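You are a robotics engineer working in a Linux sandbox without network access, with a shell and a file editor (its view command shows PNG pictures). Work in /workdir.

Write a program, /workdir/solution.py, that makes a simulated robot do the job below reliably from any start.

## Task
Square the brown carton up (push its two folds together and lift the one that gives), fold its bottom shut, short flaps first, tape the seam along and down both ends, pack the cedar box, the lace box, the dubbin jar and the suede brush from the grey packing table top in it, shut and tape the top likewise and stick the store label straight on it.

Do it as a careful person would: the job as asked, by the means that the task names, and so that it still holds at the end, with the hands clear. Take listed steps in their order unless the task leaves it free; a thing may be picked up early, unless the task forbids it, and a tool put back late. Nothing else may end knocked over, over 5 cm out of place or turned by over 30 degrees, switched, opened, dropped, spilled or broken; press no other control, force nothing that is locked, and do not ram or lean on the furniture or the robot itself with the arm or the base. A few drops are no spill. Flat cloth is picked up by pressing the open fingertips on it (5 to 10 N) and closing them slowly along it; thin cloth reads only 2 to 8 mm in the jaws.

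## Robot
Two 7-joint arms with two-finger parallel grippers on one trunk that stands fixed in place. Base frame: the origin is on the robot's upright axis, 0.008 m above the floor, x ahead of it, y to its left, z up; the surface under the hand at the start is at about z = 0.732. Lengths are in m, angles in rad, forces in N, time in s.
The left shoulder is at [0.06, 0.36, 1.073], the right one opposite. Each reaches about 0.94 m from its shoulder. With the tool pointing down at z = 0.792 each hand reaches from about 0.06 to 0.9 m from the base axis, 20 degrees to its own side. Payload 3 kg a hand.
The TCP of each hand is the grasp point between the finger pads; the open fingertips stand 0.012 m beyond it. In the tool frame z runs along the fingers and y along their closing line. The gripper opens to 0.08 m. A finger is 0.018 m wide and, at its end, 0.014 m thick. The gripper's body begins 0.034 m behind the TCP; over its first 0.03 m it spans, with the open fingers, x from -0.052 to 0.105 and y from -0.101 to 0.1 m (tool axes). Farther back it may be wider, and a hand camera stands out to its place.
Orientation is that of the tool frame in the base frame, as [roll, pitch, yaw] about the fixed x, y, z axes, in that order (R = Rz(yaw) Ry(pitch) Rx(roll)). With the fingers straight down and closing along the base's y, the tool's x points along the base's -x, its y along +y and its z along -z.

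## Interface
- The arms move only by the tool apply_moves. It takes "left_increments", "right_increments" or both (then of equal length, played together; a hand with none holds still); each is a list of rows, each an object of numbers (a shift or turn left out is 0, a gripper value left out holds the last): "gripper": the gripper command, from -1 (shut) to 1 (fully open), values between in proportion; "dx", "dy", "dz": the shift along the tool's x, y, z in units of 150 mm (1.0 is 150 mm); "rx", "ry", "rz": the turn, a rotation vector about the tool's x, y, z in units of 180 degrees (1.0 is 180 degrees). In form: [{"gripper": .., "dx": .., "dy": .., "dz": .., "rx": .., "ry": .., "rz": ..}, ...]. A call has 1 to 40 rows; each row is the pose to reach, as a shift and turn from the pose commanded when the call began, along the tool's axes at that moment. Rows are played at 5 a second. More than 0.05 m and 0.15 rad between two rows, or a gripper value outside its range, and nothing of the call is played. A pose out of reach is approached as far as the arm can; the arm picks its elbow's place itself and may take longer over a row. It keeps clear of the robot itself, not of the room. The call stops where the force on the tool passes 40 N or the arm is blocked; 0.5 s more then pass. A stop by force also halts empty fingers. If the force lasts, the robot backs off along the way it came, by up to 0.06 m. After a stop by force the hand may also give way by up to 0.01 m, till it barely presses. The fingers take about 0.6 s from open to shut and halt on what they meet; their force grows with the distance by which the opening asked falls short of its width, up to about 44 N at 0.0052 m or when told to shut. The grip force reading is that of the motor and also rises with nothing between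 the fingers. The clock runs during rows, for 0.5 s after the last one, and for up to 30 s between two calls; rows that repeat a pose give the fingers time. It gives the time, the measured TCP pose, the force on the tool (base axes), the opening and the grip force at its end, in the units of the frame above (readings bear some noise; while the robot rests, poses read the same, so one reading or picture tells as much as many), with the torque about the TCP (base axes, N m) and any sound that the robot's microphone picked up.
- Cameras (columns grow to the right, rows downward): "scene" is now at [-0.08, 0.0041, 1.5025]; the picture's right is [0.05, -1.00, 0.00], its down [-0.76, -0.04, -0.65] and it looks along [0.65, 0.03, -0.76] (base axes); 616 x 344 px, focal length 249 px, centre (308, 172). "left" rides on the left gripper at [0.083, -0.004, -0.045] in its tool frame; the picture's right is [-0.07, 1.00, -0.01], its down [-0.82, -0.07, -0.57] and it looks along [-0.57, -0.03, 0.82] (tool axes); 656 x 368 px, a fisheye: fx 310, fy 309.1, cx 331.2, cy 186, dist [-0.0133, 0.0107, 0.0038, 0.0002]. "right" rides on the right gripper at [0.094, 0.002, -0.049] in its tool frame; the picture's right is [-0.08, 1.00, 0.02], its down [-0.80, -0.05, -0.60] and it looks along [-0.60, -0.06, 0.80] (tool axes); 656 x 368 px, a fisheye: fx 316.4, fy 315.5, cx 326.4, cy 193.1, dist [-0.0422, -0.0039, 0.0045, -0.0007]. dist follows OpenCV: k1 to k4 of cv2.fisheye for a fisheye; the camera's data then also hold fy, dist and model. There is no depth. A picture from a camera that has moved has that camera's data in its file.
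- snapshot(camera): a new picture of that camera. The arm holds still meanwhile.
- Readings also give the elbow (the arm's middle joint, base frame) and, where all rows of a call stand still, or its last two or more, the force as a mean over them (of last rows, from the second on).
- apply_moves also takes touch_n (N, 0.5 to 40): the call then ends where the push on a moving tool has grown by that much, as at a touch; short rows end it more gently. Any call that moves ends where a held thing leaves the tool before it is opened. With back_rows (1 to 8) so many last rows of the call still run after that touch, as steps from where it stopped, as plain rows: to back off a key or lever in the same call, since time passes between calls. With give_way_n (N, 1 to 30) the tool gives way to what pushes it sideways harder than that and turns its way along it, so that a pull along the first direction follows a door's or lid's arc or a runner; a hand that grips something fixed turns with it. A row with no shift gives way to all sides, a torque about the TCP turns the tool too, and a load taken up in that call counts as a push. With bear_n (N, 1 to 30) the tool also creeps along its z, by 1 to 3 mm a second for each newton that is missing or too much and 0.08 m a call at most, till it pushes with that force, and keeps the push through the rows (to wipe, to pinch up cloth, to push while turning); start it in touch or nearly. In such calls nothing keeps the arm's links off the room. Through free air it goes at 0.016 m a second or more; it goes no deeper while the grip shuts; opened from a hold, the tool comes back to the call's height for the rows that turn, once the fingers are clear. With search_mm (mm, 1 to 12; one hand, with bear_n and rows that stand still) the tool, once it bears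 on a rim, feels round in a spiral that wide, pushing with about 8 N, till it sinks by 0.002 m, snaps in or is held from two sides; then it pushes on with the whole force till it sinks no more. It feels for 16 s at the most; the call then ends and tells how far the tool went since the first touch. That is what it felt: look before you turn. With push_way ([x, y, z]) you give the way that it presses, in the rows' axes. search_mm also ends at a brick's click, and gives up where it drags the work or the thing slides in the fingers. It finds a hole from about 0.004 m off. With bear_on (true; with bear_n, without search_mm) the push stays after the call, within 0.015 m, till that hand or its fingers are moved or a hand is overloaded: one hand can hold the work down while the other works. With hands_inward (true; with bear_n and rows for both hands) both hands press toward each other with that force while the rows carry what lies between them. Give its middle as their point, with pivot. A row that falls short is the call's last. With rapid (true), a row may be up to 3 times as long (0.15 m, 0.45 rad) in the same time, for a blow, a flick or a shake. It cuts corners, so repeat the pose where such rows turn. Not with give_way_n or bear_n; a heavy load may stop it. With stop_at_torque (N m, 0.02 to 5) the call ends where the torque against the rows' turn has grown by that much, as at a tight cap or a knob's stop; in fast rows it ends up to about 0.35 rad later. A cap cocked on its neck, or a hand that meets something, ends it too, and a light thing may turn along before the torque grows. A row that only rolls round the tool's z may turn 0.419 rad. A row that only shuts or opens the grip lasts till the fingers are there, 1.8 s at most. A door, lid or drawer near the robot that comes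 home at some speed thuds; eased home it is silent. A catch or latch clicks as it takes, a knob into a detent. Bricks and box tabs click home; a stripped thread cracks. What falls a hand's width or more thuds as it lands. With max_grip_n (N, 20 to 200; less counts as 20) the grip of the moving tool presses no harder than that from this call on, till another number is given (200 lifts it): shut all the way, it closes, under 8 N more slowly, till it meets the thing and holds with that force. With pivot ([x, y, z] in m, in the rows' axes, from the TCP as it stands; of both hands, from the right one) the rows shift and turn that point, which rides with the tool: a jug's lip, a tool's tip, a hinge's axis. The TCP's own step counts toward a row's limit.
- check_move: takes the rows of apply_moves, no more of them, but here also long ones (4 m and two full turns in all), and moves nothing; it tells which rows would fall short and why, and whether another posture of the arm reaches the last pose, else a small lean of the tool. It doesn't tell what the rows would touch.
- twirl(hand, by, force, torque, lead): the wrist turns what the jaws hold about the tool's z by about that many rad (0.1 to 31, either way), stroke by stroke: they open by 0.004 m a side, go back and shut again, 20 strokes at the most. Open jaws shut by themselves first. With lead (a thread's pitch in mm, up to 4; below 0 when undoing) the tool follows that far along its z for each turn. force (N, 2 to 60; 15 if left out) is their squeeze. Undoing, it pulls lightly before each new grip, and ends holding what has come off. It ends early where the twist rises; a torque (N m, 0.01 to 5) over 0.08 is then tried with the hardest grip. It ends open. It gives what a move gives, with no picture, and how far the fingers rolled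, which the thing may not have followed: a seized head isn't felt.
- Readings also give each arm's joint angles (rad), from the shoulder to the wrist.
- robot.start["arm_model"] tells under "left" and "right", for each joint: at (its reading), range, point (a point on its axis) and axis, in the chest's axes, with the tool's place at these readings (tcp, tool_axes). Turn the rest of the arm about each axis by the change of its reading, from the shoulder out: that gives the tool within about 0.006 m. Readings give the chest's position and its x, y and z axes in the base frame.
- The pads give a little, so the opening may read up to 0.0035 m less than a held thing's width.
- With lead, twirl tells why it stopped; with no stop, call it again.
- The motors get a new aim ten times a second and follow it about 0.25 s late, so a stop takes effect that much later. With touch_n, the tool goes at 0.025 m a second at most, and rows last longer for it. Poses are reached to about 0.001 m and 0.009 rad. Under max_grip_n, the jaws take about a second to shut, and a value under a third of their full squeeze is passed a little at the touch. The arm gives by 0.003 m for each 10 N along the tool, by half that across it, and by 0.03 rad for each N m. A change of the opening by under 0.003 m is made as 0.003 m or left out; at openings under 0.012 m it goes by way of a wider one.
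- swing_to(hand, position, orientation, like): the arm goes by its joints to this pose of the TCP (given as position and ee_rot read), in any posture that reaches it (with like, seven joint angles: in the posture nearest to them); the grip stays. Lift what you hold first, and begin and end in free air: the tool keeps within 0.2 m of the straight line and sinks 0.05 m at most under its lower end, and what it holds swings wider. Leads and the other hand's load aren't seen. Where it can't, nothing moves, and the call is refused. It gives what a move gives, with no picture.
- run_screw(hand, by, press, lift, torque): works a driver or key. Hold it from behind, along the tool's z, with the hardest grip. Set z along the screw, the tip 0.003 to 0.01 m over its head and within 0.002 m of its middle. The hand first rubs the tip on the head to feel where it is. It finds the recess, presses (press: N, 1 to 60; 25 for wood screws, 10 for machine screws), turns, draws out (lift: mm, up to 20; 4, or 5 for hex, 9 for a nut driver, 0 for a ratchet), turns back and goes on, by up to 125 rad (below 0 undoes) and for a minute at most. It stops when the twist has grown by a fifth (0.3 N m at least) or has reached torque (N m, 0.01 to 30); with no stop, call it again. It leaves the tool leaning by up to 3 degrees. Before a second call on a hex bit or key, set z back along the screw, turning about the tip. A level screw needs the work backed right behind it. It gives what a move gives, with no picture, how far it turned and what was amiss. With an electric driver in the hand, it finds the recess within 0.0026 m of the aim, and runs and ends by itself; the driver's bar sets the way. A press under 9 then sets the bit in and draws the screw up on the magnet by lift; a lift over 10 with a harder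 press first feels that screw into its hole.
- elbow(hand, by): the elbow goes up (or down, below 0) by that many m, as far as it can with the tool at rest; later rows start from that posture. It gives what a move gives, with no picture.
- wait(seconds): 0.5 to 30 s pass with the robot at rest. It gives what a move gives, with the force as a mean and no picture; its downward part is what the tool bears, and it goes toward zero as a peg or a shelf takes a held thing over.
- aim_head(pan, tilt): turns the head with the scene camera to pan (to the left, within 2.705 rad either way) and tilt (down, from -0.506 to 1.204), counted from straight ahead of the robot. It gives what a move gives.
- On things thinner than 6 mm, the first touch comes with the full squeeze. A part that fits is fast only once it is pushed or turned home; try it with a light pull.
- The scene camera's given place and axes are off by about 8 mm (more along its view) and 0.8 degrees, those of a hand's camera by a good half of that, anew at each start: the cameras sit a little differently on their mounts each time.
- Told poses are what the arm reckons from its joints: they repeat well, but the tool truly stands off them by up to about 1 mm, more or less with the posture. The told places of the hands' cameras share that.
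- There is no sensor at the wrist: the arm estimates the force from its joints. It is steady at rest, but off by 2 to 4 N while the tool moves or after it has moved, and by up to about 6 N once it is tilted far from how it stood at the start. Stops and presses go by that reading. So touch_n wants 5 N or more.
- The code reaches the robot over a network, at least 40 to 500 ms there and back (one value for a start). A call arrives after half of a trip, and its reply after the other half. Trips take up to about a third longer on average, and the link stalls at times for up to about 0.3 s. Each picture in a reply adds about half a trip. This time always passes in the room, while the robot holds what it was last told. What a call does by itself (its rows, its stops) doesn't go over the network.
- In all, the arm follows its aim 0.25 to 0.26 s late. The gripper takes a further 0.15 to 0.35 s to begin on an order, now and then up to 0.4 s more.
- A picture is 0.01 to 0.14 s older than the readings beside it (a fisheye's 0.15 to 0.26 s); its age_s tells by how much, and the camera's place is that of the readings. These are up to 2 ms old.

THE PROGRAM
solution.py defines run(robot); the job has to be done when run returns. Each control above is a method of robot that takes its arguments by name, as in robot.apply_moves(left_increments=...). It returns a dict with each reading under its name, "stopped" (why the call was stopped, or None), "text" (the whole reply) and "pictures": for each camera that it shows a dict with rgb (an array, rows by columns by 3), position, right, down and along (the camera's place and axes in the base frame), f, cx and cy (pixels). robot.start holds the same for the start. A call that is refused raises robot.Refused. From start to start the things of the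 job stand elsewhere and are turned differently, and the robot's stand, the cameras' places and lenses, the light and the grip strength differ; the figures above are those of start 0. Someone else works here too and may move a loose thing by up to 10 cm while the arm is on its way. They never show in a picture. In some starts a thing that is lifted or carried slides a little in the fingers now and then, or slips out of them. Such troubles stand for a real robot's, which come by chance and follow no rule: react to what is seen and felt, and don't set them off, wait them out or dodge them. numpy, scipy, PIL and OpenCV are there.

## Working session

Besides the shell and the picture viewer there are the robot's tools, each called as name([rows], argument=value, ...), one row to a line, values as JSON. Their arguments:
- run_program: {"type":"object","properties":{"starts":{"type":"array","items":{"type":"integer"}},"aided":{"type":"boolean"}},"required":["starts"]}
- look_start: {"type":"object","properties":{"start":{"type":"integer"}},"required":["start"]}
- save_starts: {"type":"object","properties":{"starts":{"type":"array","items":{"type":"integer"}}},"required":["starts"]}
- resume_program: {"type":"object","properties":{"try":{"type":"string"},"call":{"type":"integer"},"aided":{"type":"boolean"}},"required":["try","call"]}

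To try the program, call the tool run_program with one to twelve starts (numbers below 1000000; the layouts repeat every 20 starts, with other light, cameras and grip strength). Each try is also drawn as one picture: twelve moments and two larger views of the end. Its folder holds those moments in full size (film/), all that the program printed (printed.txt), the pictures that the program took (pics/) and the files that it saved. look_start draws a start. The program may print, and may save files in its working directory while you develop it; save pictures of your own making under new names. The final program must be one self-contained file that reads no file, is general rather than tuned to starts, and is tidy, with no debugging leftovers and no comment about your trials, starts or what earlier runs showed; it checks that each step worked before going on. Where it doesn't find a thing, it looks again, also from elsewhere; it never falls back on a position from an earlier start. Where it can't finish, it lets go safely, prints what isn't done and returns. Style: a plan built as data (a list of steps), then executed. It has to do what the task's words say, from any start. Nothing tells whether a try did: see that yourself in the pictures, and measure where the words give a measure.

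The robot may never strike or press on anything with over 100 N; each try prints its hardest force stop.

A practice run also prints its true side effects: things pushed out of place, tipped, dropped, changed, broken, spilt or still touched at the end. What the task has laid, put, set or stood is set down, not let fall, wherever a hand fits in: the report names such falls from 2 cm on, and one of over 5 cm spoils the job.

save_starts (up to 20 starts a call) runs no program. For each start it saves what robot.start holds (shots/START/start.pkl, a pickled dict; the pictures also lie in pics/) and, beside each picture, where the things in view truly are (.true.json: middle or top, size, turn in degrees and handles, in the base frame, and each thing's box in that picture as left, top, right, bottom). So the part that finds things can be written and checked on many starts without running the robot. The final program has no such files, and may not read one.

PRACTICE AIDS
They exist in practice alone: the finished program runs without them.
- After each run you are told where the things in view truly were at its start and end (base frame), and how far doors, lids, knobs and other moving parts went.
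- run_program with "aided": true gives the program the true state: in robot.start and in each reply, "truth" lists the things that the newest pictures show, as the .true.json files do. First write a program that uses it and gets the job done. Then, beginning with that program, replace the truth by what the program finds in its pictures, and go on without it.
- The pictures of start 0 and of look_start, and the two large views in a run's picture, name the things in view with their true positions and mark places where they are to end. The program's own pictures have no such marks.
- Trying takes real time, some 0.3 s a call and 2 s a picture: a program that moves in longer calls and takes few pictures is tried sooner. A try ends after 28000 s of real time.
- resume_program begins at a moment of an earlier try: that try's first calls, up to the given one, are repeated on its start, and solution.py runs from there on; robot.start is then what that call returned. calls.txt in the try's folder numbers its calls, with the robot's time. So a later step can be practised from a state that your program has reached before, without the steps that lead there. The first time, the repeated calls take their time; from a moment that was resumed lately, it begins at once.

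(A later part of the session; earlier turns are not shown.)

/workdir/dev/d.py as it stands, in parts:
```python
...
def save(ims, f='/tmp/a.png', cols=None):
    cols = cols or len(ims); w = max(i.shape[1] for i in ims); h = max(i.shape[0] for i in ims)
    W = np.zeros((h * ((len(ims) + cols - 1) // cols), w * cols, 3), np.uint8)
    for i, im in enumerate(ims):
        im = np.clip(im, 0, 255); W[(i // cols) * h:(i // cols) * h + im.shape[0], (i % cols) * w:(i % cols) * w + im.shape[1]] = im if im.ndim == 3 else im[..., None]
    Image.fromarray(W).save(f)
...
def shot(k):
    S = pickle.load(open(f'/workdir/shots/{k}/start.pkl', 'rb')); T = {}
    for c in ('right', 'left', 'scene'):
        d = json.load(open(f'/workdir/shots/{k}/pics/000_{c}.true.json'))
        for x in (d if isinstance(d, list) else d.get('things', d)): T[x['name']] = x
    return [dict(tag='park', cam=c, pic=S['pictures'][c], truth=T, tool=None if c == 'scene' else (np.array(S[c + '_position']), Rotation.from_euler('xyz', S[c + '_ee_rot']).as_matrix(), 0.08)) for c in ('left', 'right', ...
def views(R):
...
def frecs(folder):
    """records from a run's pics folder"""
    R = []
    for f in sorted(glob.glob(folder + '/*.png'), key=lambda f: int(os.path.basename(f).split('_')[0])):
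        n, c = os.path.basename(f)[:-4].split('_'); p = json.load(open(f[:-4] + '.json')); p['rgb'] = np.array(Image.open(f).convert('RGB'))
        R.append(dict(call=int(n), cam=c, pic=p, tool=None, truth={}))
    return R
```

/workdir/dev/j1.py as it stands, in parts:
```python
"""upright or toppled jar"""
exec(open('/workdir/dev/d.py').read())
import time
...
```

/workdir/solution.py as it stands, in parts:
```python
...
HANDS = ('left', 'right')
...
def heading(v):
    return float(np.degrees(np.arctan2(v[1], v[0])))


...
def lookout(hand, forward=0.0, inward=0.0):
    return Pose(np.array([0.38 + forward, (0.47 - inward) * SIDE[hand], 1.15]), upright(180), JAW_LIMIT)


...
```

run_program(starts=[176,177,178,179,180,181,182,183,184,185,186,187])

```text
start 176: the program ran to its end; ended at 833 s after 451 calls; force stops 0; side effects: none; picture: runs/121_start176/film.png
truly, at the start (base frame, m): brown carton middle [0.573, 0.107, 0.75], turned -81.0 degrees; cedar box middle [0.597, 0.357, 0.766], turned -94.0 degrees; brown carton inside top [0.529, 0.099, 0.827], turned -81.0 degrees; lace box middle [0.707, 0.282, 0.761], turned -54.0 degrees; dubbin jar middle [0.385, 0.532, 0.77], turned -122.0 degrees; suede brush middle [0.428, 0.329, 0.764], turned 116.0 degrees; store label middle [0.609, -0.449, 0.823], turned -43.0 degrees; brown carton back wall middle [0.598, -0.041, 0.759], turned to 178.0 degrees (shut 90.0, open 0.0); brown carton back top flap middle [0.685, -0.027, 0.759], turned to 0.0 degrees (shut 90.0, open 0.0); brown carton back bottom flap middle [0.51, -0.056, 0.759], turned to 0.0 degrees (shut 90.0, open 0.0); red tape gun middle [0.638, -0.219, 0.777], turned -6.0 degrees; brown carton left bottom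 flap middle [0.484, 0.128, 0.756], turned to 0.0 degrees (shut 90.0, open 0.0); brown carton front top flap middle [0.661, 0.121, 0.75], turned to 0.0 degrees (shut 90.0, open 0.0); brown carton left wall middle [0.568, 0.141, 0.756], turned to 2.0 degrees (shut 90.0, open 0.0); brown carton left top flap middle [0.652, 0.155, 0.756], turned to 0.0 degrees (shut 90.0, open 0.0); brown carton front bottom flap middle [0.486, 0.092, 0.75], turned to 0.0 degrees (shut 90.0, open 0.0)
truly, at the end (base frame, m): brown carton middle [0.552, 0.005, 0.801], turned -174.0 degrees; store label middle [0.54, 0.043, 0.853], turned -83.0 degrees; label feeder middle [0.635, -0.421, 0.786], turned -43.0 degrees
truly, parts that move: brown carton back wall turns from 90 (shut) to 0 (open) degrees: 178 at the start, 52.9 to 178 on the way, 92.5 at the end; brown carton back top flap turns from 90 (shut) to 0 (open) degrees: 0 at the start, -49.3 to 90.3 on the way, 90.3 at the end; brown carton back bottom flap turns from 90 (shut) to 0 (open) degrees: 0 at the start, -1.9 to 90.3 on the way, 90.1 at the end; brown carton left bottom flap turns from 90 (shut) to 0 (open) degrees: 0 at the start, 0 to 95.7 on the way, 89.8 at the end; brown carton front top flap turns from 90 (shut) to 0 (open) degrees: 0 at the start, -48.9 to 90.3 on the way, 90.3 at the end; brown carton left wall turns from 90 (shut) to 0 (open) degrees: 2 at the start, 2 to 127.1 on the way, 87.5 at the end; brown carton left top flap turns from 90 (shut) to 0 (open) degrees: 0 at the start, 0 to 97.2 on the way, 90 at the end; brown carton front bottom flap turns from 90 (shut) to 0 (open) degrees: 0 at the start, -2.3 to 90.3 on the way, 90 at the end
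The carton is packed, taped and labelled.

start 177: the program ran to its end; ended at 929 s after 492 calls; force stops 0; side effects: none; picture: runs/121_start177/film.png
truly, at the start (base frame, m): brown carton middle [0.483, 0.14, 0.742], turned -59.0 degrees; cedar box middle [0.546, 0.498, 0.758], turned 119.0 degrees; brown carton inside top [0.445, 0.117, 0.818], turned -59.0 degrees; lace box middle [0.603, 0.29, 0.753], turned -81.0 degrees; dubbin jar middle [0.379, 0.342, 0.762], turned -137.0 degrees; suede brush middle [0.295, 0.463, 0.756], turned -48.0 degrees; store label middle [0.609, -0.397, 0.815], turned -50.0 degrees; brown carton left top flap middle [0.538, 0.213, 0.748], turned to 0.0 degrees (shut 90.0, open 0.0); brown carton left wall middle [0.465, 0.17, 0.748], turned to 2.0 degrees (shut 90.0, open 0.0); brown carton back bottom flap middle [0.483, -0.035, 0.751], turned to 0.0 degrees (shut 90.0, open 0.0); brown carton front top flap middle [0.559, 0.185, 0.742], turned to 0.0 degrees (shut 90.0, open 0.0); brown carton left bottom flap middle [0.392, 0.127, 0.748], turned to 0.0 degrees (shut 90.0, open 0.0); brown carton front bottom flap middle [0.406, 0.094, 0.742], turned to 0.0 degrees (shut 90.0, open 0.0); brown carton back wall middle [0.559, 0.011, 0.751], turned to 178.0 degrees (shut 90.0, open 0.0); red tape gun middle [0.541, -0.203, 0.769], turned 4.0 degrees; brown carton back top flap middle [0.636, 0.056, 0.751], turned to 0.0 degrees (shut 90.0, open 0.0)
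truly, at the end (base frame, m): brown carton middle [0.508, 0.03, 0.792], turned -178.0 degrees; store label middle [0.5, 0.069, 0.845], turned -87.0 degrees
truly, parts that move: brown carton left top flap turns from 90 (shut) to 0 (open) degrees: 0 at the start, 0 to 97.3 on the way, 90 at the end; brown carton left wall turns from 90 (shut) to 0 (open) degrees: 2 at the start, 2 to 126.8 on the way, 87.5 at the end; brown carton back bottom flap turns from 90 (shut) to 0 (open) degrees: 0 at the start, -1.9 to 90.3 on the way, 90.1 at the end; brown carton front top flap turns from 90 (shut) to 0 (open) degrees: 0 at the start, -48.9 to 90.3 on the way, 90.3 at the end; brown carton left bottom flap turns from 90 (shut) to 0 (open) degrees: 0 at the start, 0 to 97.9 on the way, 89.7 at the end; brown carton front bottom flap turns from 90 (shut) to 0 (open) degrees: 0 at the start, -2.4 to 90.3 on the way, 90 at the end; brown carton back wall turns from 90 (shut) to 0 (open) degrees: 178 at the start, 53.2 to 178 on the way, 92.5 at the end; brown carton back top flap turns from 90 (shut) to 0 (open) degrees: 0 at the start, -49.7 to 90.3 on the way, 90.3 at the end
The carton is packed, taped and labelled.

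start 178: the program ran to its end; ended at 868 s after 470 calls; force stops 0; side effects: none; picture: runs/121_start178/film.png
truly, at the start (base frame, m): brown carton middle [0.603, 0.359, 0.734], turned -67.0 degrees; cedar box middle [0.501, 0.753, 0.75], turned 26.0 degrees; brown carton inside top [0.562, 0.342, 0.81], turned -67.0 degrees; lace box middle [0.61, 0.561, 0.745], turned -102.0 degrees; dubbin jar middle [0.423, 0.525, 0.754], turned -81.0 degrees; suede brush middle [0.36, 0.639, 0.748], turned 148.0 degrees; store label middle [0.725, -0.202, 0.807], turned -43.0 degrees; red tape gun middle [0.625, 0.023, 0.761], turned -8.0 degrees; brown carton right bottom flap middle [0.596, 0.156, 0.736], turned to -0.0 degrees (shut 90.0, open 0.0); brown carton back bottom flap middle [0.579, 0.186, 0.743], turned to 0.0 degrees (shut 90.0, open 0.0); brown carton left bottom flap middle [0.511, 0.359, 0.74], turned to 0.0 degrees (shut 90.0, open 0.0); brown carton left wall middle [0.59, 0.391, 0.74], turned to 2.0 degrees (shut 90.0, open 0.0); brown carton front bottom flap middle [0.521, 0.325, 0.734], turned to 0.0 degrees (shut 90.0, open 0.0); brown carton back wall middle [0.661, 0.221, 0.743], turned to 178.0 degrees (shut 90.0, open 0.0); brown carton left top flap middle [0.668, 0.424, 0.74], turned to 0.0 degrees (shut 90.0, open 0.0); brown carton front top flap middle [0.685, 0.393, 0.734], turned to 0.0 degrees (shut 90.0, open 0.0)
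truly, at the end (base frame, m): brown carton middle [0.512, 0.135, 0.784], turned -168.0 degrees; store label middle [0.448, 0.159, 0.837], turned -77.0 degrees; brown carton back top flap middle [0.482, 0.247, 0.835], turned to 90.2 degrees (shut 90.0, open 0.0); brown carton back wall middle [0.474, 0.284, 0.784], turned to 92.5 degrees (shut 90.0, open 0.0); brown carton right top flap middle [0.421, 0.196, 0.831], turned to 90.0 degrees (shut 90.0, open 0.0)
truly, parts that move: brown carton right bottom flap turns from 90 (shut) to 0 (open) degrees: -0 at the start, -0 to 97 on the way, 89.8 at the end; brown carton back bottom flap turns from 90 (shut) to 0 (open) degrees: 0 at the start, -2.1 to 90.3 on the way, 90.1 at the end; brown carton left bottom flap turns from 90 (shut) to 0 (open) degrees: 0 at the start, 0 to 97.9 on the way, 89.7 at the end; brown carton left wall turns from 90 (shut) to 0 (open) degrees: 2 at the start, 2 to 126.7 on the way, 87.5 at the end; brown carton front bottom flap turns from 90 (shut) to 0 (open) degrees: 0 at the start, -2.4 to 90.3 on the way, 90 at the end; brown carton back wall turns from 90 (shut) to 0 (open) degrees: 178 at the start, 53.3 to 178 on the way, 92.5 at the end; brown carton left top flap turns from 90 (shut) to 0 (open) degrees: 0 at the start, 0 to 97.8 on the way, 90 at the end; brown carton front top flap turns from 90 (shut) to 0 (open) degrees: 0 at the start, -49 to 90.3 on the way, 90.3 at the end
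The carton is packed, taped and labelled.

start 179: the program ran to its end; ended at 1019 s after 563 calls; force stops 0; side effects: none; picture: runs/121_start179/film.png
truly, at the start (base frame, m): brown carton middle [0.515, -0.057, 0.733], turned -128.0 degrees; cedar box middle [0.574, 0.293, 0.749], turned -7.0 degrees; brown carton inside top [0.48, -0.029, 0.81], turned -128.0 degrees; lace box middle [0.488, 0.208, 0.744], turned 69.0 degrees; dubbin jar middle [0.722, 0.308, 0.753], turned -48.0 degrees; suede brush middle [0.718, 0.129, 0.747], turned 91.0 degrees; store label middle [0.46, -0.544, 0.806], turned -97.0 degrees; brown carton front top flap middle [0.585, -0.112, 0.733], turned to 0.0 degrees (shut 90.0, open 0.0); brown carton back top flap middle [0.492, -0.229, 0.742], turned to 0.0 degrees (shut 90.0, open 0.0); brown carton left top flap middle [0.603, -0.082, 0.739], turned to 0.0 degrees (shut 90.0, open 0.0); red tape gun middle [0.474, -0.357, 0.76], turned -14.0 degrees; brown carton left wall middle [0.537, -0.029, 0.739], turned to 2.0 degrees (shut 90.0, open 0.0); brown carton back wall middle [0.422, -0.174, 0.742], turned to 178.0 degrees (shut 90.0, open 0.0); leaflet middle [0.89, -0.165, 0.864], turned -91.0 degrees; brown carton left bottom flap middle [0.47, 0.023, 0.739], turned to 0.0 degrees (shut 90.0, open 0.0); brown carton front bottom flap middle [0.445, -0.002, 0.733], turned to 0.0 degrees (shut 90.0, open 0.0)
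truly, at the end (base frame, m): brown carton middle [0.528, 0.002, 0.784], turned -178.0 degrees; store label middle [0.519, 0.043, 0.836], turned -87.0 degrees; label feeder middle [0.497, -0.548, 0.769], turned -97.0 degrees; red tape gun middle [0.475, -0.357, 0.76], turned -13.0 degrees
truly, parts that move: brown carton front top flap turns from 90 (shut) to 0 (open) degrees: 0 at the start, -49.7 to 90.3 on the way, 90.3 at the end; brown carton back top flap turns from 90 (shut) to 0 (open) degrees: 0 at the start, -49.5 to 90.3 on the way, 90.3 at the end; brown carton left top flap turns from 90 (shut) to 0 (open) degrees: 0 at the start, 0 to 97.3 on the way, 90 at the end; brown carton left wall turns from 90 (shut) to 0 (open) degrees: 2 at the start, 2 to 126.9 on the way, 87.5 at the end; brown carton back wall turns from 90 (shut) to 0 (open) degrees: 178 at the start, 53.1 to 178 on the way, 92.5 at the end; brown carton left bottom flap turns from 90 (shut) to 0 (open) degrees: 0 at the start, 0 to 96.5 on the way, 89.7 at the end; brown carton front bottom flap turns from 90 (shut) to 0 (open) degrees: 0 at the start, -2.4 to 90.3 on the way, 90 at the end; brown carton right wall turns from 90 (shut) to 0 (open) degrees: 2 at the start, 2 to 126.9 on the way, 87.5 at the end
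Trying to tape the bottom: the right hand is empty
Trying to pack the cedar box: the left hand is empty
The carton is packed, taped and labelled.

start 180: the program ran to its end; ended at 1001 s after 489 calls; force stops 0; side effects: none; picture: runs/121_start180/film.png
truly, at the start (base frame, m): cedar box middle [0.541, 0.416, 0.75], turned -110.0 degrees; brown carton inside top [0.485, 0.061, 0.81], turned -2.0 degrees; lace box middle [0.725, 0.322, 0.745], turned -136.0 degrees; dubbin jar middle [0.53, 0.291, 0.754], turned -115.0 degrees; suede brush middle [0.418, 0.425, 0.748], turned 98.0 degrees; store label middle [0.503, -0.375, 0.807], turned -97.0 degrees; brown carton back bottom flap middle [0.633, 0.01, 0.743], turned to 0.0 degrees (shut 90.0, open 0.0); leaflet middle [0.913, 0.034, 0.864], turned -94.0 degrees; brown carton back wall middle [0.636, 0.099, 0.743], turned to 178.0 degrees (shut 90.0, open 0.0); brown carton left top flap middle [0.455, 0.192, 0.74], turned to 0.0 degrees (shut 90.0, open 0.0); brown carton front top flap middle [0.49, 0.194, 0.734], turned to 0.0 degrees (shut 90.0, open 0.0); red tape gun middle [0.563, -0.223, 0.761], turned -9.0 degrees; brown carton front bottom flap middle [0.483, 0.017, 0.734], turned to 0.0 degrees (shut 90.0, open 0.0); brown carton back top flap middle [0.64, 0.188, 0.743], turned to 0.0 degrees (shut 90.0, open 0.0); brown carton left wall middle [0.452, 0.107, 0.74], turned to 2.0 degrees (shut 90.0, open 0.0); brown carton left bottom flap middle [0.448, 0.022, 0.74], turned to 0.0 degrees (shut 90.0, open 0.0)
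truly, at the end (base frame, m): brown carton middle [0.564, 0.005, 0.784], turned -173.0 degrees; store label middle [0.553, 0.044, 0.837], turned -82.0 degrees; label feeder middle [0.54, -0.38, 0.769], turned -97.0 degrees
truly, parts that move: brown carton back bottom flap turns from 90 (shut) to 0 (open) degrees: 0 at the start, -2 to 90.3 on the way, 90 at the end; brown carton back wall turns from 90 (shut) to 0 (open) degrees: 178 at the start, 52.8 to 178 on the way, 92.5 at the end; brown carton left top flap turns from 90 (shut) to 0 (open) degrees: 0 at the start, 0 to 98.4 on the way, 90 at the end; brown carton front top flap turns from 90 (shut) to 0 (open) degrees: 0 at the start, -49 to 90.3 on the way, 90.3 at the end; brown carton front bottom flap turns from 90 (shut) to 0 (open) degrees: 0 at the start, -2.5 to 90.3 on the way, 90 at the end; brown carton back top flap turns from 90 (shut) to 0 (open) degrees: 0 at the start, -49.3 to 90.3 on the way, 90.3 at the end; brown carton left wall turns from 90 (shut) to 0 (open) degrees: 2 at the start, 2 to 127.2 on the way, 87.5 at the end; brown carton left bottom flap turns from 90 (shut) to 0 (open) degrees: 0 at the start, 0 to 98.2 on the way, 89.7 at the end
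The carton is packed, taped and labelled.

start 181: the program ran to its end; ended at 1117 s after 531 calls; force stops 0; side effects: none; picture: runs/121_start181/film.png
truly, at the start (base frame, m): brown carton middle [0.515, 0.17, 0.734], turned -74.0 degrees; cedar box middle [0.598, 0.548, 0.75], turned 110.0 degrees; brown carton inside top [0.472, 0.157, 0.81], turned -74.0 degrees; lace box middle [0.615, 0.388, 0.745], turned 10.0 degrees; dubbin jar middle [0.738, 0.259, 0.754], turned 43.0 degrees; suede brush middle [0.496, 0.493, 0.748], turned -139.0 degrees; store label middle [0.676, -0.383, 0.807], turned -62.0 degrees; brown carton back wall middle [0.557, 0.025, 0.743], turned to 178.0 degrees (shut 90.0, open 0.0); brown carton back top flap middle [0.642, 0.05, 0.743], turned to 0.0 degrees (shut 90.0, open 0.0); brown carton back bottom flap middle [0.471, 0.001, 0.743], turned to 0.0 degrees (shut 90.0, open 0.0); red tape gun middle [0.684, -0.185, 0.761], turned -5.0 degrees; brown carton front top flap middle [0.601, 0.194, 0.734], turned to 0.0 degrees (shut 90.0, open 0.0); brown carton left wall middle [0.506, 0.203, 0.74], turned to 2.0 degrees (shut 90.0, open 0.0); brown carton left top flap middle [0.587, 0.227, 0.74], turned to 0.0 degrees (shut 90.0, open 0.0); brown carton front bottom flap middle [0.43, 0.145, 0.734], turned to 0.0 degrees (shut 90.0, open 0.0); brown carton left bottom flap middle [0.424, 0.18, 0.74], turned to 0.0 degrees (shut 90.0, open 0.0)
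truly, at the end (base frame, m): brown carton middle [0.551, 0.015, 0.784], turned -174.0 degrees; store label middle [0.54, 0.053, 0.837], turned -83.0 degrees
truly, parts that move: brown carton back wall turns from 90 (shut) to 0 (open) degrees: 178 at the start, 52.9 to 178 on the way, 92.5 at the end; brown carton back top flap turns from 90 (shut) to 0 (open) degrees: 0 at the start, -49.1 to 90.3 on the way, 90.3 at the end; brown carton back bottom flap turns from 90 (shut) to 0 (open) degrees: 0 at the start, -1.9 to 90.3 on the way, 90.1 at the end; brown carton front top flap turns from 90 (shut) to 0 (open) degrees: 0 at the start, -48.9 to 90.3 on the way, 90.3 at the end; brown carton left wall turns from 90 (shut) to 0 (open) degrees: 2 at the start, 2 to 127.1 on the way, 87.5 at the end; brown carton left top flap turns from 90 (shut) to 0 (open) degrees: 0 at the start, 0 to 97.7 on the way, 90 at the end; brown carton front bottom flap turns from 90 (shut) to 0 (open) degrees: 0 at the start, -2.4 to 90.3 on the way, 90 at the end; brown carton left bottom flap turns from 90 (shut) to 0 (open) degrees: 0 at the start, 0 to 98 on the way, 89.7 at the end
Trying to tape the bottom: the right hand is empty
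The carton is packed, taped and labelled.

start 182: the program ran to its end; ended at 1007 s after 488 calls; force stops 0; side effects: none; picture: runs/121_start182/film.png
truly, at the start (base frame, m): brown carton middle [0.48, 0.045, 0.747], turned -123.0 degrees; cedar box middle [0.675, 0.282, 0.764], turned -102.0 degrees; brown carton inside top [0.442, 0.069, 0.824], turned -123.0 degrees; lace box middle [0.53, 0.223, 0.759], turned 180.0 degrees; dubbin jar middle [0.372, 0.351, 0.768], turned 45.0 degrees; suede brush middle [0.531, 0.36, 0.762], turned 37.0 degrees; store label middle [0.419, -0.533, 0.821], turned -97.0 degrees; leaflet middle [0.757, -0.116, 0.878], turned -107.0 degrees; brown carton back top flap middle [0.472, -0.129, 0.757], turned to 0.0 degrees (shut 90.0, open 0.0); brown carton front top flap middle [0.554, -0.004, 0.747], turned to 0.0 degrees (shut 90.0, open 0.0); brown carton left top flap middle [0.57, 0.027, 0.754], turned to 0.0 degrees (shut 90.0, open 0.0); brown carton back wall middle [0.398, -0.081, 0.757], turned to 178.0 degrees (shut 90.0, open 0.0); brown carton left wall middle [0.499, 0.074, 0.754], turned to 2.0 degrees (shut 90.0, open 0.0); red tape gun middle [0.412, -0.326, 0.775], turned -23.0 degrees; brown carton back bottom flap middle [0.323, -0.032, 0.757], turned to 0.0 degrees (shut 90.0, open 0.0); brown carton front bottom flap middle [0.405, 0.093, 0.747], turned to 0.0 degrees (shut 90.0, open 0.0)
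truly, at the end (base frame, m): brown carton middle [0.494, 0.025, 0.798], turned 180.0 degrees; store label middle [0.487, 0.064, 0.851], turned -88.0 degrees; label feeder middle [0.457, -0.537, 0.783], turned -97.0 degrees; red tape gun middle [0.41, -0.33, 0.775], turned -23.0 degrees
truly, parts that move: brown carton back top flap turns from 90 (shut) to 0 (open) degrees: 0 at the start, -49.8 to 90.3 on the way, 90.3 at the end; brown carton front top flap turns from 90 (shut) to 0 (open) degrees: 0 at the start, -48.9 to 90.3 on the way, 90.3 at the end; brown carton left top flap turns from 90 (shut) to 0 (open) degrees: 0 at the start, 0 to 97.4 on the way, 90 at the end; brown carton back wall turns from 90 (shut) to 0 (open) degrees: 178 at the start, 52.8 to 178 on the way, 92.5 at the end; brown carton left wall turns from 90 (shut) to 0 (open) degrees: 2 at the start, 2 to 127.2 on the way, 87.5 at the end; brown carton back bottom flap turns from 90 (shut) to 0 (open) degrees: 0 at the start, -1.8 to 90.3 on the way, 90.1 at the end; brown carton front bottom flap turns from 90 (shut) to 0 (open) degrees: 0 at the start, -2.4 to 90.3 on the way, 90 at the end; brown carton left bottom flap turns from 90 (shut) to 0 (open) degrees: 0 at the start, 0 to 96 on the way, 89.7 at the end
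The carton is packed, taped and labelled.

start 183: the program ran to its end; ended at 1049 s after 480 calls; force stops 0; side effects: none; picture: runs/121_start183/film.png
truly, at the start (base frame, m): cedar box middle [0.641, 0.515, 0.763], turned -10.0 degrees; brown carton inside top [0.641, 0.315, 0.823], turned -173.0 degrees; lace box middle [0.527, 0.458, 0.758], turned -99.0 degrees; dubbin jar middle [0.558, 0.667, 0.767], turned 76.0 degrees; suede brush middle [0.43, 0.589, 0.761], turned -93.0 degrees; store label middle [0.671, -0.254, 0.82], turned -76.0 degrees; brown carton back top flap middle [0.508, 0.164, 0.756], turned to 0.0 degrees (shut 90.0, open 0.0); brown carton right top flap middle [0.473, 0.164, 0.749], turned to -0.0 degrees (shut 90.0, open 0.0); brown carton back wall middle [0.498, 0.252, 0.756], turned to 178.0 degrees (shut 90.0, open 0.0); brown carton right wall middle [0.463, 0.248, 0.749], turned to 2.0 degrees (shut 90.0, open 0.0); brown carton front top flap middle [0.657, 0.182, 0.747], turned to 0.0 degrees (shut 90.0, open 0.0); brown carton left top flap middle [0.691, 0.19, 0.753], turned to 0.0 degrees (shut 90.0, open 0.0); red tape gun middle [0.643, -0.103, 0.774], turned 24.0 degrees; brown carton back bottom flap middle [0.487, 0.34, 0.756], turned to 0.0 degrees (shut 90.0, open 0.0); brown carton right bottom flap middle [0.453, 0.332, 0.749], turned to -0.0 degrees (shut 90.0, open 0.0); brown carton left wall middle [0.681, 0.274, 0.753], turned to 2.0 degrees (shut 90.0, open 0.0)
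truly, at the end (base frame, m): brown carton middle [0.514, 0.104, 0.797], turned -174.0 degrees; store label middle [0.505, 0.141, 0.85], turned -82.0 degrees; brown carton back top flap middle [0.496, 0.218, 0.848], turned to 90.2 degrees (shut 90.0, open 0.0); brown carton back wall middle [0.492, 0.256, 0.797], turned to 92.5 degrees (shut 90.0, open 0.0); brown carton right top flap middle [0.43, 0.174, 0.844], turned to 90.0 degrees (shut 90.0, open 0.0)
truly, parts that move: brown carton back top flap turns from 90 (shut) to 0 (open) degrees: 0 at the start, -49.6 to 90.3 on the way, 90.2 at the end; brown carton right top flap turns from 90 (shut) to 0 (open) degrees: -0 at the start, -0.2 to 98 on the way, 90 at the end; brown carton back wall turns from 90 (shut) to 0 (open) degrees: 178 at the start, 52.7 to 178 on the way, 92.5 at the end; brown carton right wall turns from 90 (shut) to 0 (open) degrees: 2 at the start, 2 to 127.3 on the way, 87.5 at the end; brown carton front top flap turns from 90 (shut) to 0 (open) degrees: 0 at the start, -49.3 to 90.3 on the way, 90.3 at the end; brown carton left top flap turns from 90 (shut) to 0 (open) degrees: 0 at the start, 0 to 98.3 on the way, 90 at the end; brown carton back bottom flap turns from 90 (shut) to 0 (open) degrees: 0 at the start, -1.9 to 90.3 on the way, 90.1 at the end; brown carton right bottom flap turns from 90 (shut) to 0 (open) degrees: -0 at the start, -0.1 to 97.1 on the way, 89.8 at the end
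The carton is packed, taped and labelled.

start 184: the program ran to its end; ended at 928 s after 455 calls; force stops 0; side effects: none; picture: runs/121_start184/film.png
truly, at the start (base frame, m): brown carton middle [0.541, 0.052, 0.745], turned -94.0 degrees; cedar box middle [0.622, 0.439, 0.762], turned -30.0 degrees; brown carton inside top [0.496, 0.055, 0.822], turned -94.0 degrees; lace box middle [0.639, 0.25, 0.757], turned 108.0 degrees; dubbin jar middle [0.483, 0.305, 0.766], turned 76.0 degrees; suede brush middle [0.473, 0.403, 0.76], turned 45.0 degrees; store label middle [0.486, -0.475, 0.819], turned -104.0 degrees; brown carton back bottom flap middle [0.441, -0.091, 0.755], turned to 0.0 degrees (shut 90.0, open 0.0); brown carton back wall middle [0.529, -0.098, 0.755], turned to 178.0 degrees (shut 90.0, open 0.0); brown carton back top flap middle [0.618, -0.105, 0.755], turned to 0.0 degrees (shut 90.0, open 0.0); brown carton front bottom flap middle [0.452, 0.059, 0.745], turned to 0.0 degrees (shut 90.0, open 0.0); brown carton left bottom flap middle [0.459, 0.093, 0.752], turned to 0.0 degrees (shut 90.0, open 0.0); brown carton left wall middle [0.544, 0.087, 0.752], turned to 2.0 degrees (shut 90.0, open 0.0); brown carton front top flap middle [0.629, 0.045, 0.745], turned to 0.0 degrees (shut 90.0, open 0.0); red tape gun middle [0.549, -0.292, 0.773], turned 2.0 degrees; brown carton left top flap middle [0.628, 0.08, 0.752], turned to 0.0 degrees (shut 90.0, open 0.0)
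truly, at the end (base frame, m): brown carton middle [0.567, -0.04, 0.796], turned 180.0 degrees; store label middle [0.559, -0.003, 0.849], turned -89.0 degrees; label feeder middle [0.523, -0.484, 0.781], turned -104.0 degrees
truly, parts that move: brown carton back bottom flap turns from 90 (shut) to 0 (open) degrees: 0 at the start, -1.8 to 90.3 on the way, 90.1 at the end; brown carton back wall turns from 90 (shut) to 0 (open) degrees: 178 at the start, 52.3 to 178 on the way, 92.5 at the end; brown carton back top flap turns from 90 (shut) to 0 (open) degrees: 0 at the start, -49.7 to 90.3 on the way, 90.3 at the end; brown carton front bottom flap turns from 90 (shut) to 0 (open) degrees: 0 at the start, -2.4 to 90.3 on the way, 90 at the end; brown carton left bottom flap turns from 90 (shut) to 0 (open) degrees: 0 at the start, 0 to 97.3 on the way, 89.7 at the end; brown carton left wall turns from 90 (shut) to 0 (open) degrees: 2 at the start, 2 to 127.7 on the way, 87.5 at the end; brown carton front top flap turns from 90 (shut) to 0 (open) degrees: 0 at the start, -50 to 90.3 on the way, 90.3 at the end; brown carton left top flap turns from 90 (shut) to 0 (open) degrees: 0 at the start, 0 to 97 on the way, 90 at the end
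The carton is packed, taped and labelled.

start 185: the program ran to its end; ended at 1053 s after 499 calls; force stops 0; side effects: none; picture: runs/121_start185/film.png
truly, at the start (base frame, m): brown carton middle [0.548, -0.058, 0.749], turned -100.0 degrees; cedar box middle [0.643, 0.218, 0.766], turned -43.0 degrees; brown carton inside top [0.504, -0.05, 0.826], turned -100.0 degrees; lace box middle [0.763, 0.099, 0.761], turned 171.0 degrees; dubbin jar middle [0.72, -0.095, 0.77], turned 149.0 degrees; suede brush middle [0.448, 0.3, 0.764], turned 90.0 degrees; store label middle [0.446, -0.568, 0.823], turned -100.0 degrees; red tape gun middle [0.501, -0.417, 0.777], turned 13.0 degrees; brown carton back top flap middle [0.61, -0.221, 0.758], turned to 0.0 degrees (shut 90.0, open 0.0); brown carton back wall middle [0.522, -0.206, 0.758], turned to 178.0 degrees (shut 90.0, open 0.0); brown carton right bottom flap middle [0.433, -0.226, 0.752], turned to -0.0 degrees (shut 90.0, open 0.0); brown carton back bottom flap middle [0.435, -0.191, 0.758], turned to 0.0 degrees (shut 90.0, open 0.0); label feeder middle [0.484, -0.575, 0.785], turned -100.0 degrees; brown carton left bottom flap middle [0.47, -0.009, 0.756], turned to 0.0 degrees (shut 90.0, open 0.0); brown carton front top flap middle [0.635, -0.073, 0.749], turned to 0.0 degrees (shut 90.0, open 0.0); brown carton left wall middle [0.553, -0.023, 0.756], turned to 2.0 degrees (shut 90.0, open 0.0)
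truly, at the end (base frame, m): brown carton middle [0.552, 0.001, 0.8], turned -174.0 degrees; store label middle [0.542, 0.04, 0.853], turned -83.0 degrees; label feeder middle [0.483, -0.575, 0.785], turned -100.0 degrees; red tape gun middle [0.506, -0.414, 0.777], turned 13.0 degrees
truly, parts that move: brown carton back top flap turns from 90 (shut) to 0 (open) degrees: 0 at the start, -60.2 to 90.3 on the way, 90.3 at the end; brown carton back wall turns from 90 (shut) to 0 (open) degrees: 178 at the start, 52.2 to 178 on the way, 92.5 at the end; brown carton right bottom flap turns from 90 (shut) to 0 (open) degrees: -0 at the start, -0 to 97.4 on the way, 89.7 at the end; brown carton back bottom flap turns from 90 (shut) to 0 (open) degrees: 0 at the start, -1.8 to 90.3 on the way, 90 at the end; brown carton left bottom flap turns from 90 (shut) to 0 (open) degrees: 0 at the start, 0 to 97.4 on the way, 89.7 at the end; brown carton front top flap turns from 90 (shut) to 0 (open) degrees: 0 at the start, -48.9 to 90.3 on the way, 90.3 at the end; brown carton left wall turns from 90 (shut) to 0 (open) degrees: 2 at the start, 2 to 127.8 on the way, 87.5 at the end; brown carton right wall turns from 90 (shut) to 0 (open) degrees: 2 at the start, 2 to 127.8 on the way, 87.5 at the end
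The carton is packed, taped and labelled.

start 186: the program ran to its end; ended at 903 s after 473 calls; force stops 0; side effects: none; picture: runs/121_start186/film.png
truly, at the start (base frame, m): brown carton middle [0.548, 0.187, 0.738], turned -57.0 degrees; cedar box middle [0.695, 0.505, 0.754], turned 167.0 degrees; brown carton inside top [0.511, 0.163, 0.815], turned -57.0 degrees; lace box middle [0.595, 0.401, 0.749], turned -108.0 degrees; dubbin jar middle [0.546, 0.496, 0.758], turned -147.0 degrees; suede brush middle [0.726, 0.332, 0.752], turned -126.0 degrees; store label middle [0.635, -0.396, 0.811], turned -46.0 degrees; red tape gun middle [0.695, -0.15, 0.765], turned -33.0 degrees; brown carton back bottom flap middle [0.556, 0.013, 0.747], turned to 0.1 degrees (shut 90.0, open 0.0); brown carton back wall middle [0.63, 0.062, 0.747], turned to 178.0 degrees (shut 90.0, open 0.0); brown carton back top flap middle [0.704, 0.111, 0.747], turned to 0.0 degrees (shut 90.0, open 0.0); brown carton front bottom flap middle [0.474, 0.139, 0.738], turned to 0.0 degrees (shut 90.0, open 0.0); brown carton left bottom flap middle [0.458, 0.17, 0.745], turned to 0.0 degrees (shut 90.0, open 0.0); brown carton left wall middle [0.529, 0.217, 0.745], turned to 2.0 degrees (shut 90.0, open 0.0); brown carton front top flap middle [0.622, 0.236, 0.738], turned to 0.0 degrees (shut 90.0, open 0.0); label feeder middle [0.662, -0.37, 0.773], turned -46.0 degrees
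truly, at the end (base frame, m): brown carton middle [0.561, 0.044, 0.788], turned -174.0 degrees; store label middle [0.5, 0.077, 0.841], turned -83.0 degrees
truly, parts that move: brown carton back bottom flap turns from 90 (shut) to 0 (open) degrees: 0.1 at the start, -2 to 90.3 on the way, 90.1 at the end; brown carton back wall turns from 90 (shut) to 0 (open) degrees: 178 at the start, 52.6 to 178 on the way, 92.5 at the end; brown carton back top flap turns from 90 (shut) to 0 (open) degrees: 0 at the start, -53.3 to 90.3 on the way, 90.2 at the end; brown carton front bottom flap turns from 90 (shut) to 0 (open) degrees: 0 at the start, -2.3 to 90.3 on the way, 90 at the end; brown carton left bottom flap turns from 90 (shut) to 0 (open) degrees: 0 at the start, 0 to 98.1 on the way, 89.7 at the end; brown carton left wall turns from 90 (shut) to 0 (open) degrees: 2 at the start, 2 to 127.4 on the way, 87.5 at the end; brown carton front top flap turns from 90 (shut) to 0 (open) degrees: 0 at the start, -49.1 to 90.3 on the way, 90.3 at the end; brown carton right bottom flap turns from 90 (shut) to 0 (open) degrees: -0 at the start, -0.1 to 96.1 on the way, 89.8 at the end
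The carton is packed, taped and labelled.

start 187: the program ran to its end; ended at 978 s after 490 calls; force stops 0; side effects: none; picture: runs/121_start187/film.png
truly, at the start (base frame, m): brown carton middle [0.619, 0.074, 0.738], turned -108.0 degrees; cedar box middle [0.618, 0.253, 0.754], turned -11.0 degrees; brown carton inside top [0.577, 0.088, 0.815], turned -108.0 degrees; lace box middle [0.812, 0.264, 0.749], turned 60.0 degrees; dubbin jar middle [0.523, 0.325, 0.758], turned -73.0 degrees; suede brush middle [0.61, 0.429, 0.752], turned 66.0 degrees; store label middle [0.693, -0.465, 0.811], turned -92.0 degrees; red tape gun middle [0.63, -0.315, 0.765], turned 35.0 degrees; brown carton back top flap middle [0.657, -0.096, 0.747], turned to 0.0 degrees (shut 90.0, open 0.0); brown carton back wall middle [0.572, -0.069, 0.747], turned to 178.0 degrees (shut 90.0, open 0.0); brown carton back bottom flap middle [0.488, -0.041, 0.747], turned to 0.0 degrees (shut 90.0, open 0.0); brown carton left bottom flap middle [0.549, 0.134, 0.744], turned to 0.0 degrees (shut 90.0, open 0.0); brown carton front top flap middle [0.703, 0.046, 0.738], turned to 0.0 degrees (shut 90.0, open 0.0); brown carton left wall middle [0.63, 0.107, 0.744], turned to 2.0 degrees (shut 90.0, open 0.0); brown carton left top flap middle [0.711, 0.081, 0.744], turned to 0.0 degrees (shut 90.0, open 0.0); brown carton front bottom flap middle [0.535, 0.102, 0.738], turned to 0.0 degrees (shut 90.0, open 0.0)
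truly, at the end (base frame, m): brown carton middle [0.586, -0.034, 0.789], turned -178.0 degrees; store label middle [0.576, 0.004, 0.841], turned -87.0 degrees
truly, parts that move: brown carton back top flap turns from 90 (shut) to 0 (open) degrees: 0 at the start, -49.2 to 90.3 on the way, 90.3 at the end; brown carton back wall turns from 90 (shut) to 0 (open) degrees: 178 at the start, 52.5 to 178 on the way, 92.6 at the end; brown carton back bottom flap turns from 90 (shut) to 0 (open) degrees: 0 at the start, -1.9 to 90.3 on the way, 90.1 at the end; brown carton left bottom flap turns from 90 (shut) to 0 (open) degrees: 0 at the start, 0 to 97.6 on the way, 89.8 at the end; brown carton front top flap turns from 90 (shut) to 0 (open) degrees: 0 at the start, -49.6 to 90.3 on the way, 90.3 at the end; brown carton left wall turns from 90 (shut) to 0 (open) degrees: 2 at the start, 2 to 127.5 on the way, 87.4 at the end; brown carton left top flap turns from 90 (shut) to 0 (open) degrees: 0 at the start, 0 to 96.8 on the way, 90 at the end; brown carton front bottom flap turns from 90 (shut) to 0 (open) degrees: 0 at the start, -2.5 to 90.3 on the way, 90 at the end
The carton is packed, taped and labelled.
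```

```bash
cd /workdir; cmp solution.py dev/solution_121.py && echo same; ls runs/121_start179 runs/121_start179/film; cat > dev/s2.py <<'E'
"""contents, tapes and label in final runs"""
exec(open('/workdir/dev/d.py').read())
inside, bottom, top, label = [], [], [], []
ax = lambda p: np.array([p['right'], p['down'], p['along']]).T
def tag(im, s): im = np.ascontiguousarray(im); cv2.putText(im, s, (4, 16), 0, 0.55, (0, 255, 255), 2); return im
for folder in sorted(glob.glob(f'/workdir/runs/{sys.argv[1]}_*/pics')):
    n = folder.split('start')[-1][:3]; R = [r for r in frecs(folder) if r['call'] > 0]; T = {}
    for h in HANDS:
        Q = [r for r in R if r['cam'] == h]; T0 = lookout(h); Rc = T0.R.T @ ax(Q[0]['pic']); pc = T0.R.T @ (Q[0]['pic']['position'] - T0.p)
        for r in Q: r['R'] = ax(r['pic']) @ Rc.T; r['t'] = r['pic']['position'] - r['R'] @ pc
        T[h] = Q
    I = [r for r in T['left'][25:] if r['R'][2, 2] < -0.999 and abs(heading(r['R'][:, 0]) - 97) < 25 and abs(r['t'][2] - 0.985) < 0.02]
    inside.append(tag(I[-1]['pic']['rgb'][0:220, 170:490], n))
    by = {r['call']: r for r in R}
    E = [r for r in T['left'][12:] if r['R'][2, 2] < -0.999 and abs(heading(r['R'][:, 0]) - 20) < 20 and by.get(r['call'] + 1, {}).get('cam') == 'right']
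    for out, sel in ((bottom, [r for r in E if r['t'][2] > 0.96]), (top, [r for r in E if r['t'][2] < 0.96])):
        r = sel[-1]; out.append(tag(cv2.resize(np.hstack([x['pic']['rgb'][:, 160:500] for x in (r, by[r['call'] + 1])]), None, fx=0.7, fy=0.7, interpolation=cv2.INTER_AREA), n))
    label.append(tag(cv2.resize(T['left'][-1]['pic']['rgb'][:, 60:600], None, fx=0.62, fy=0.62, interpolation=cv2.INTER_AREA), n))
save(inside, '/tmp/in.png', 4); save(bottom, '/tmp/bottom.png', 3); save(top, '/tmp/top.png', 3); save(label, '/tmp/label.png', 4)
E
python3 dev/s2.py 121
```

```text
same
runs/121_start179:
calls.txt
film
film.png
pics
printed.txt
solution.py

runs/121_start179/film:
00_0s.png
01_72s.png
02_135s.png
03_225s.png
04_330s.png
05_464s.png
06_548s.png
07_661s.png
08_769s.png
09_806s.png
10_936s.png
11_1019s.png
```

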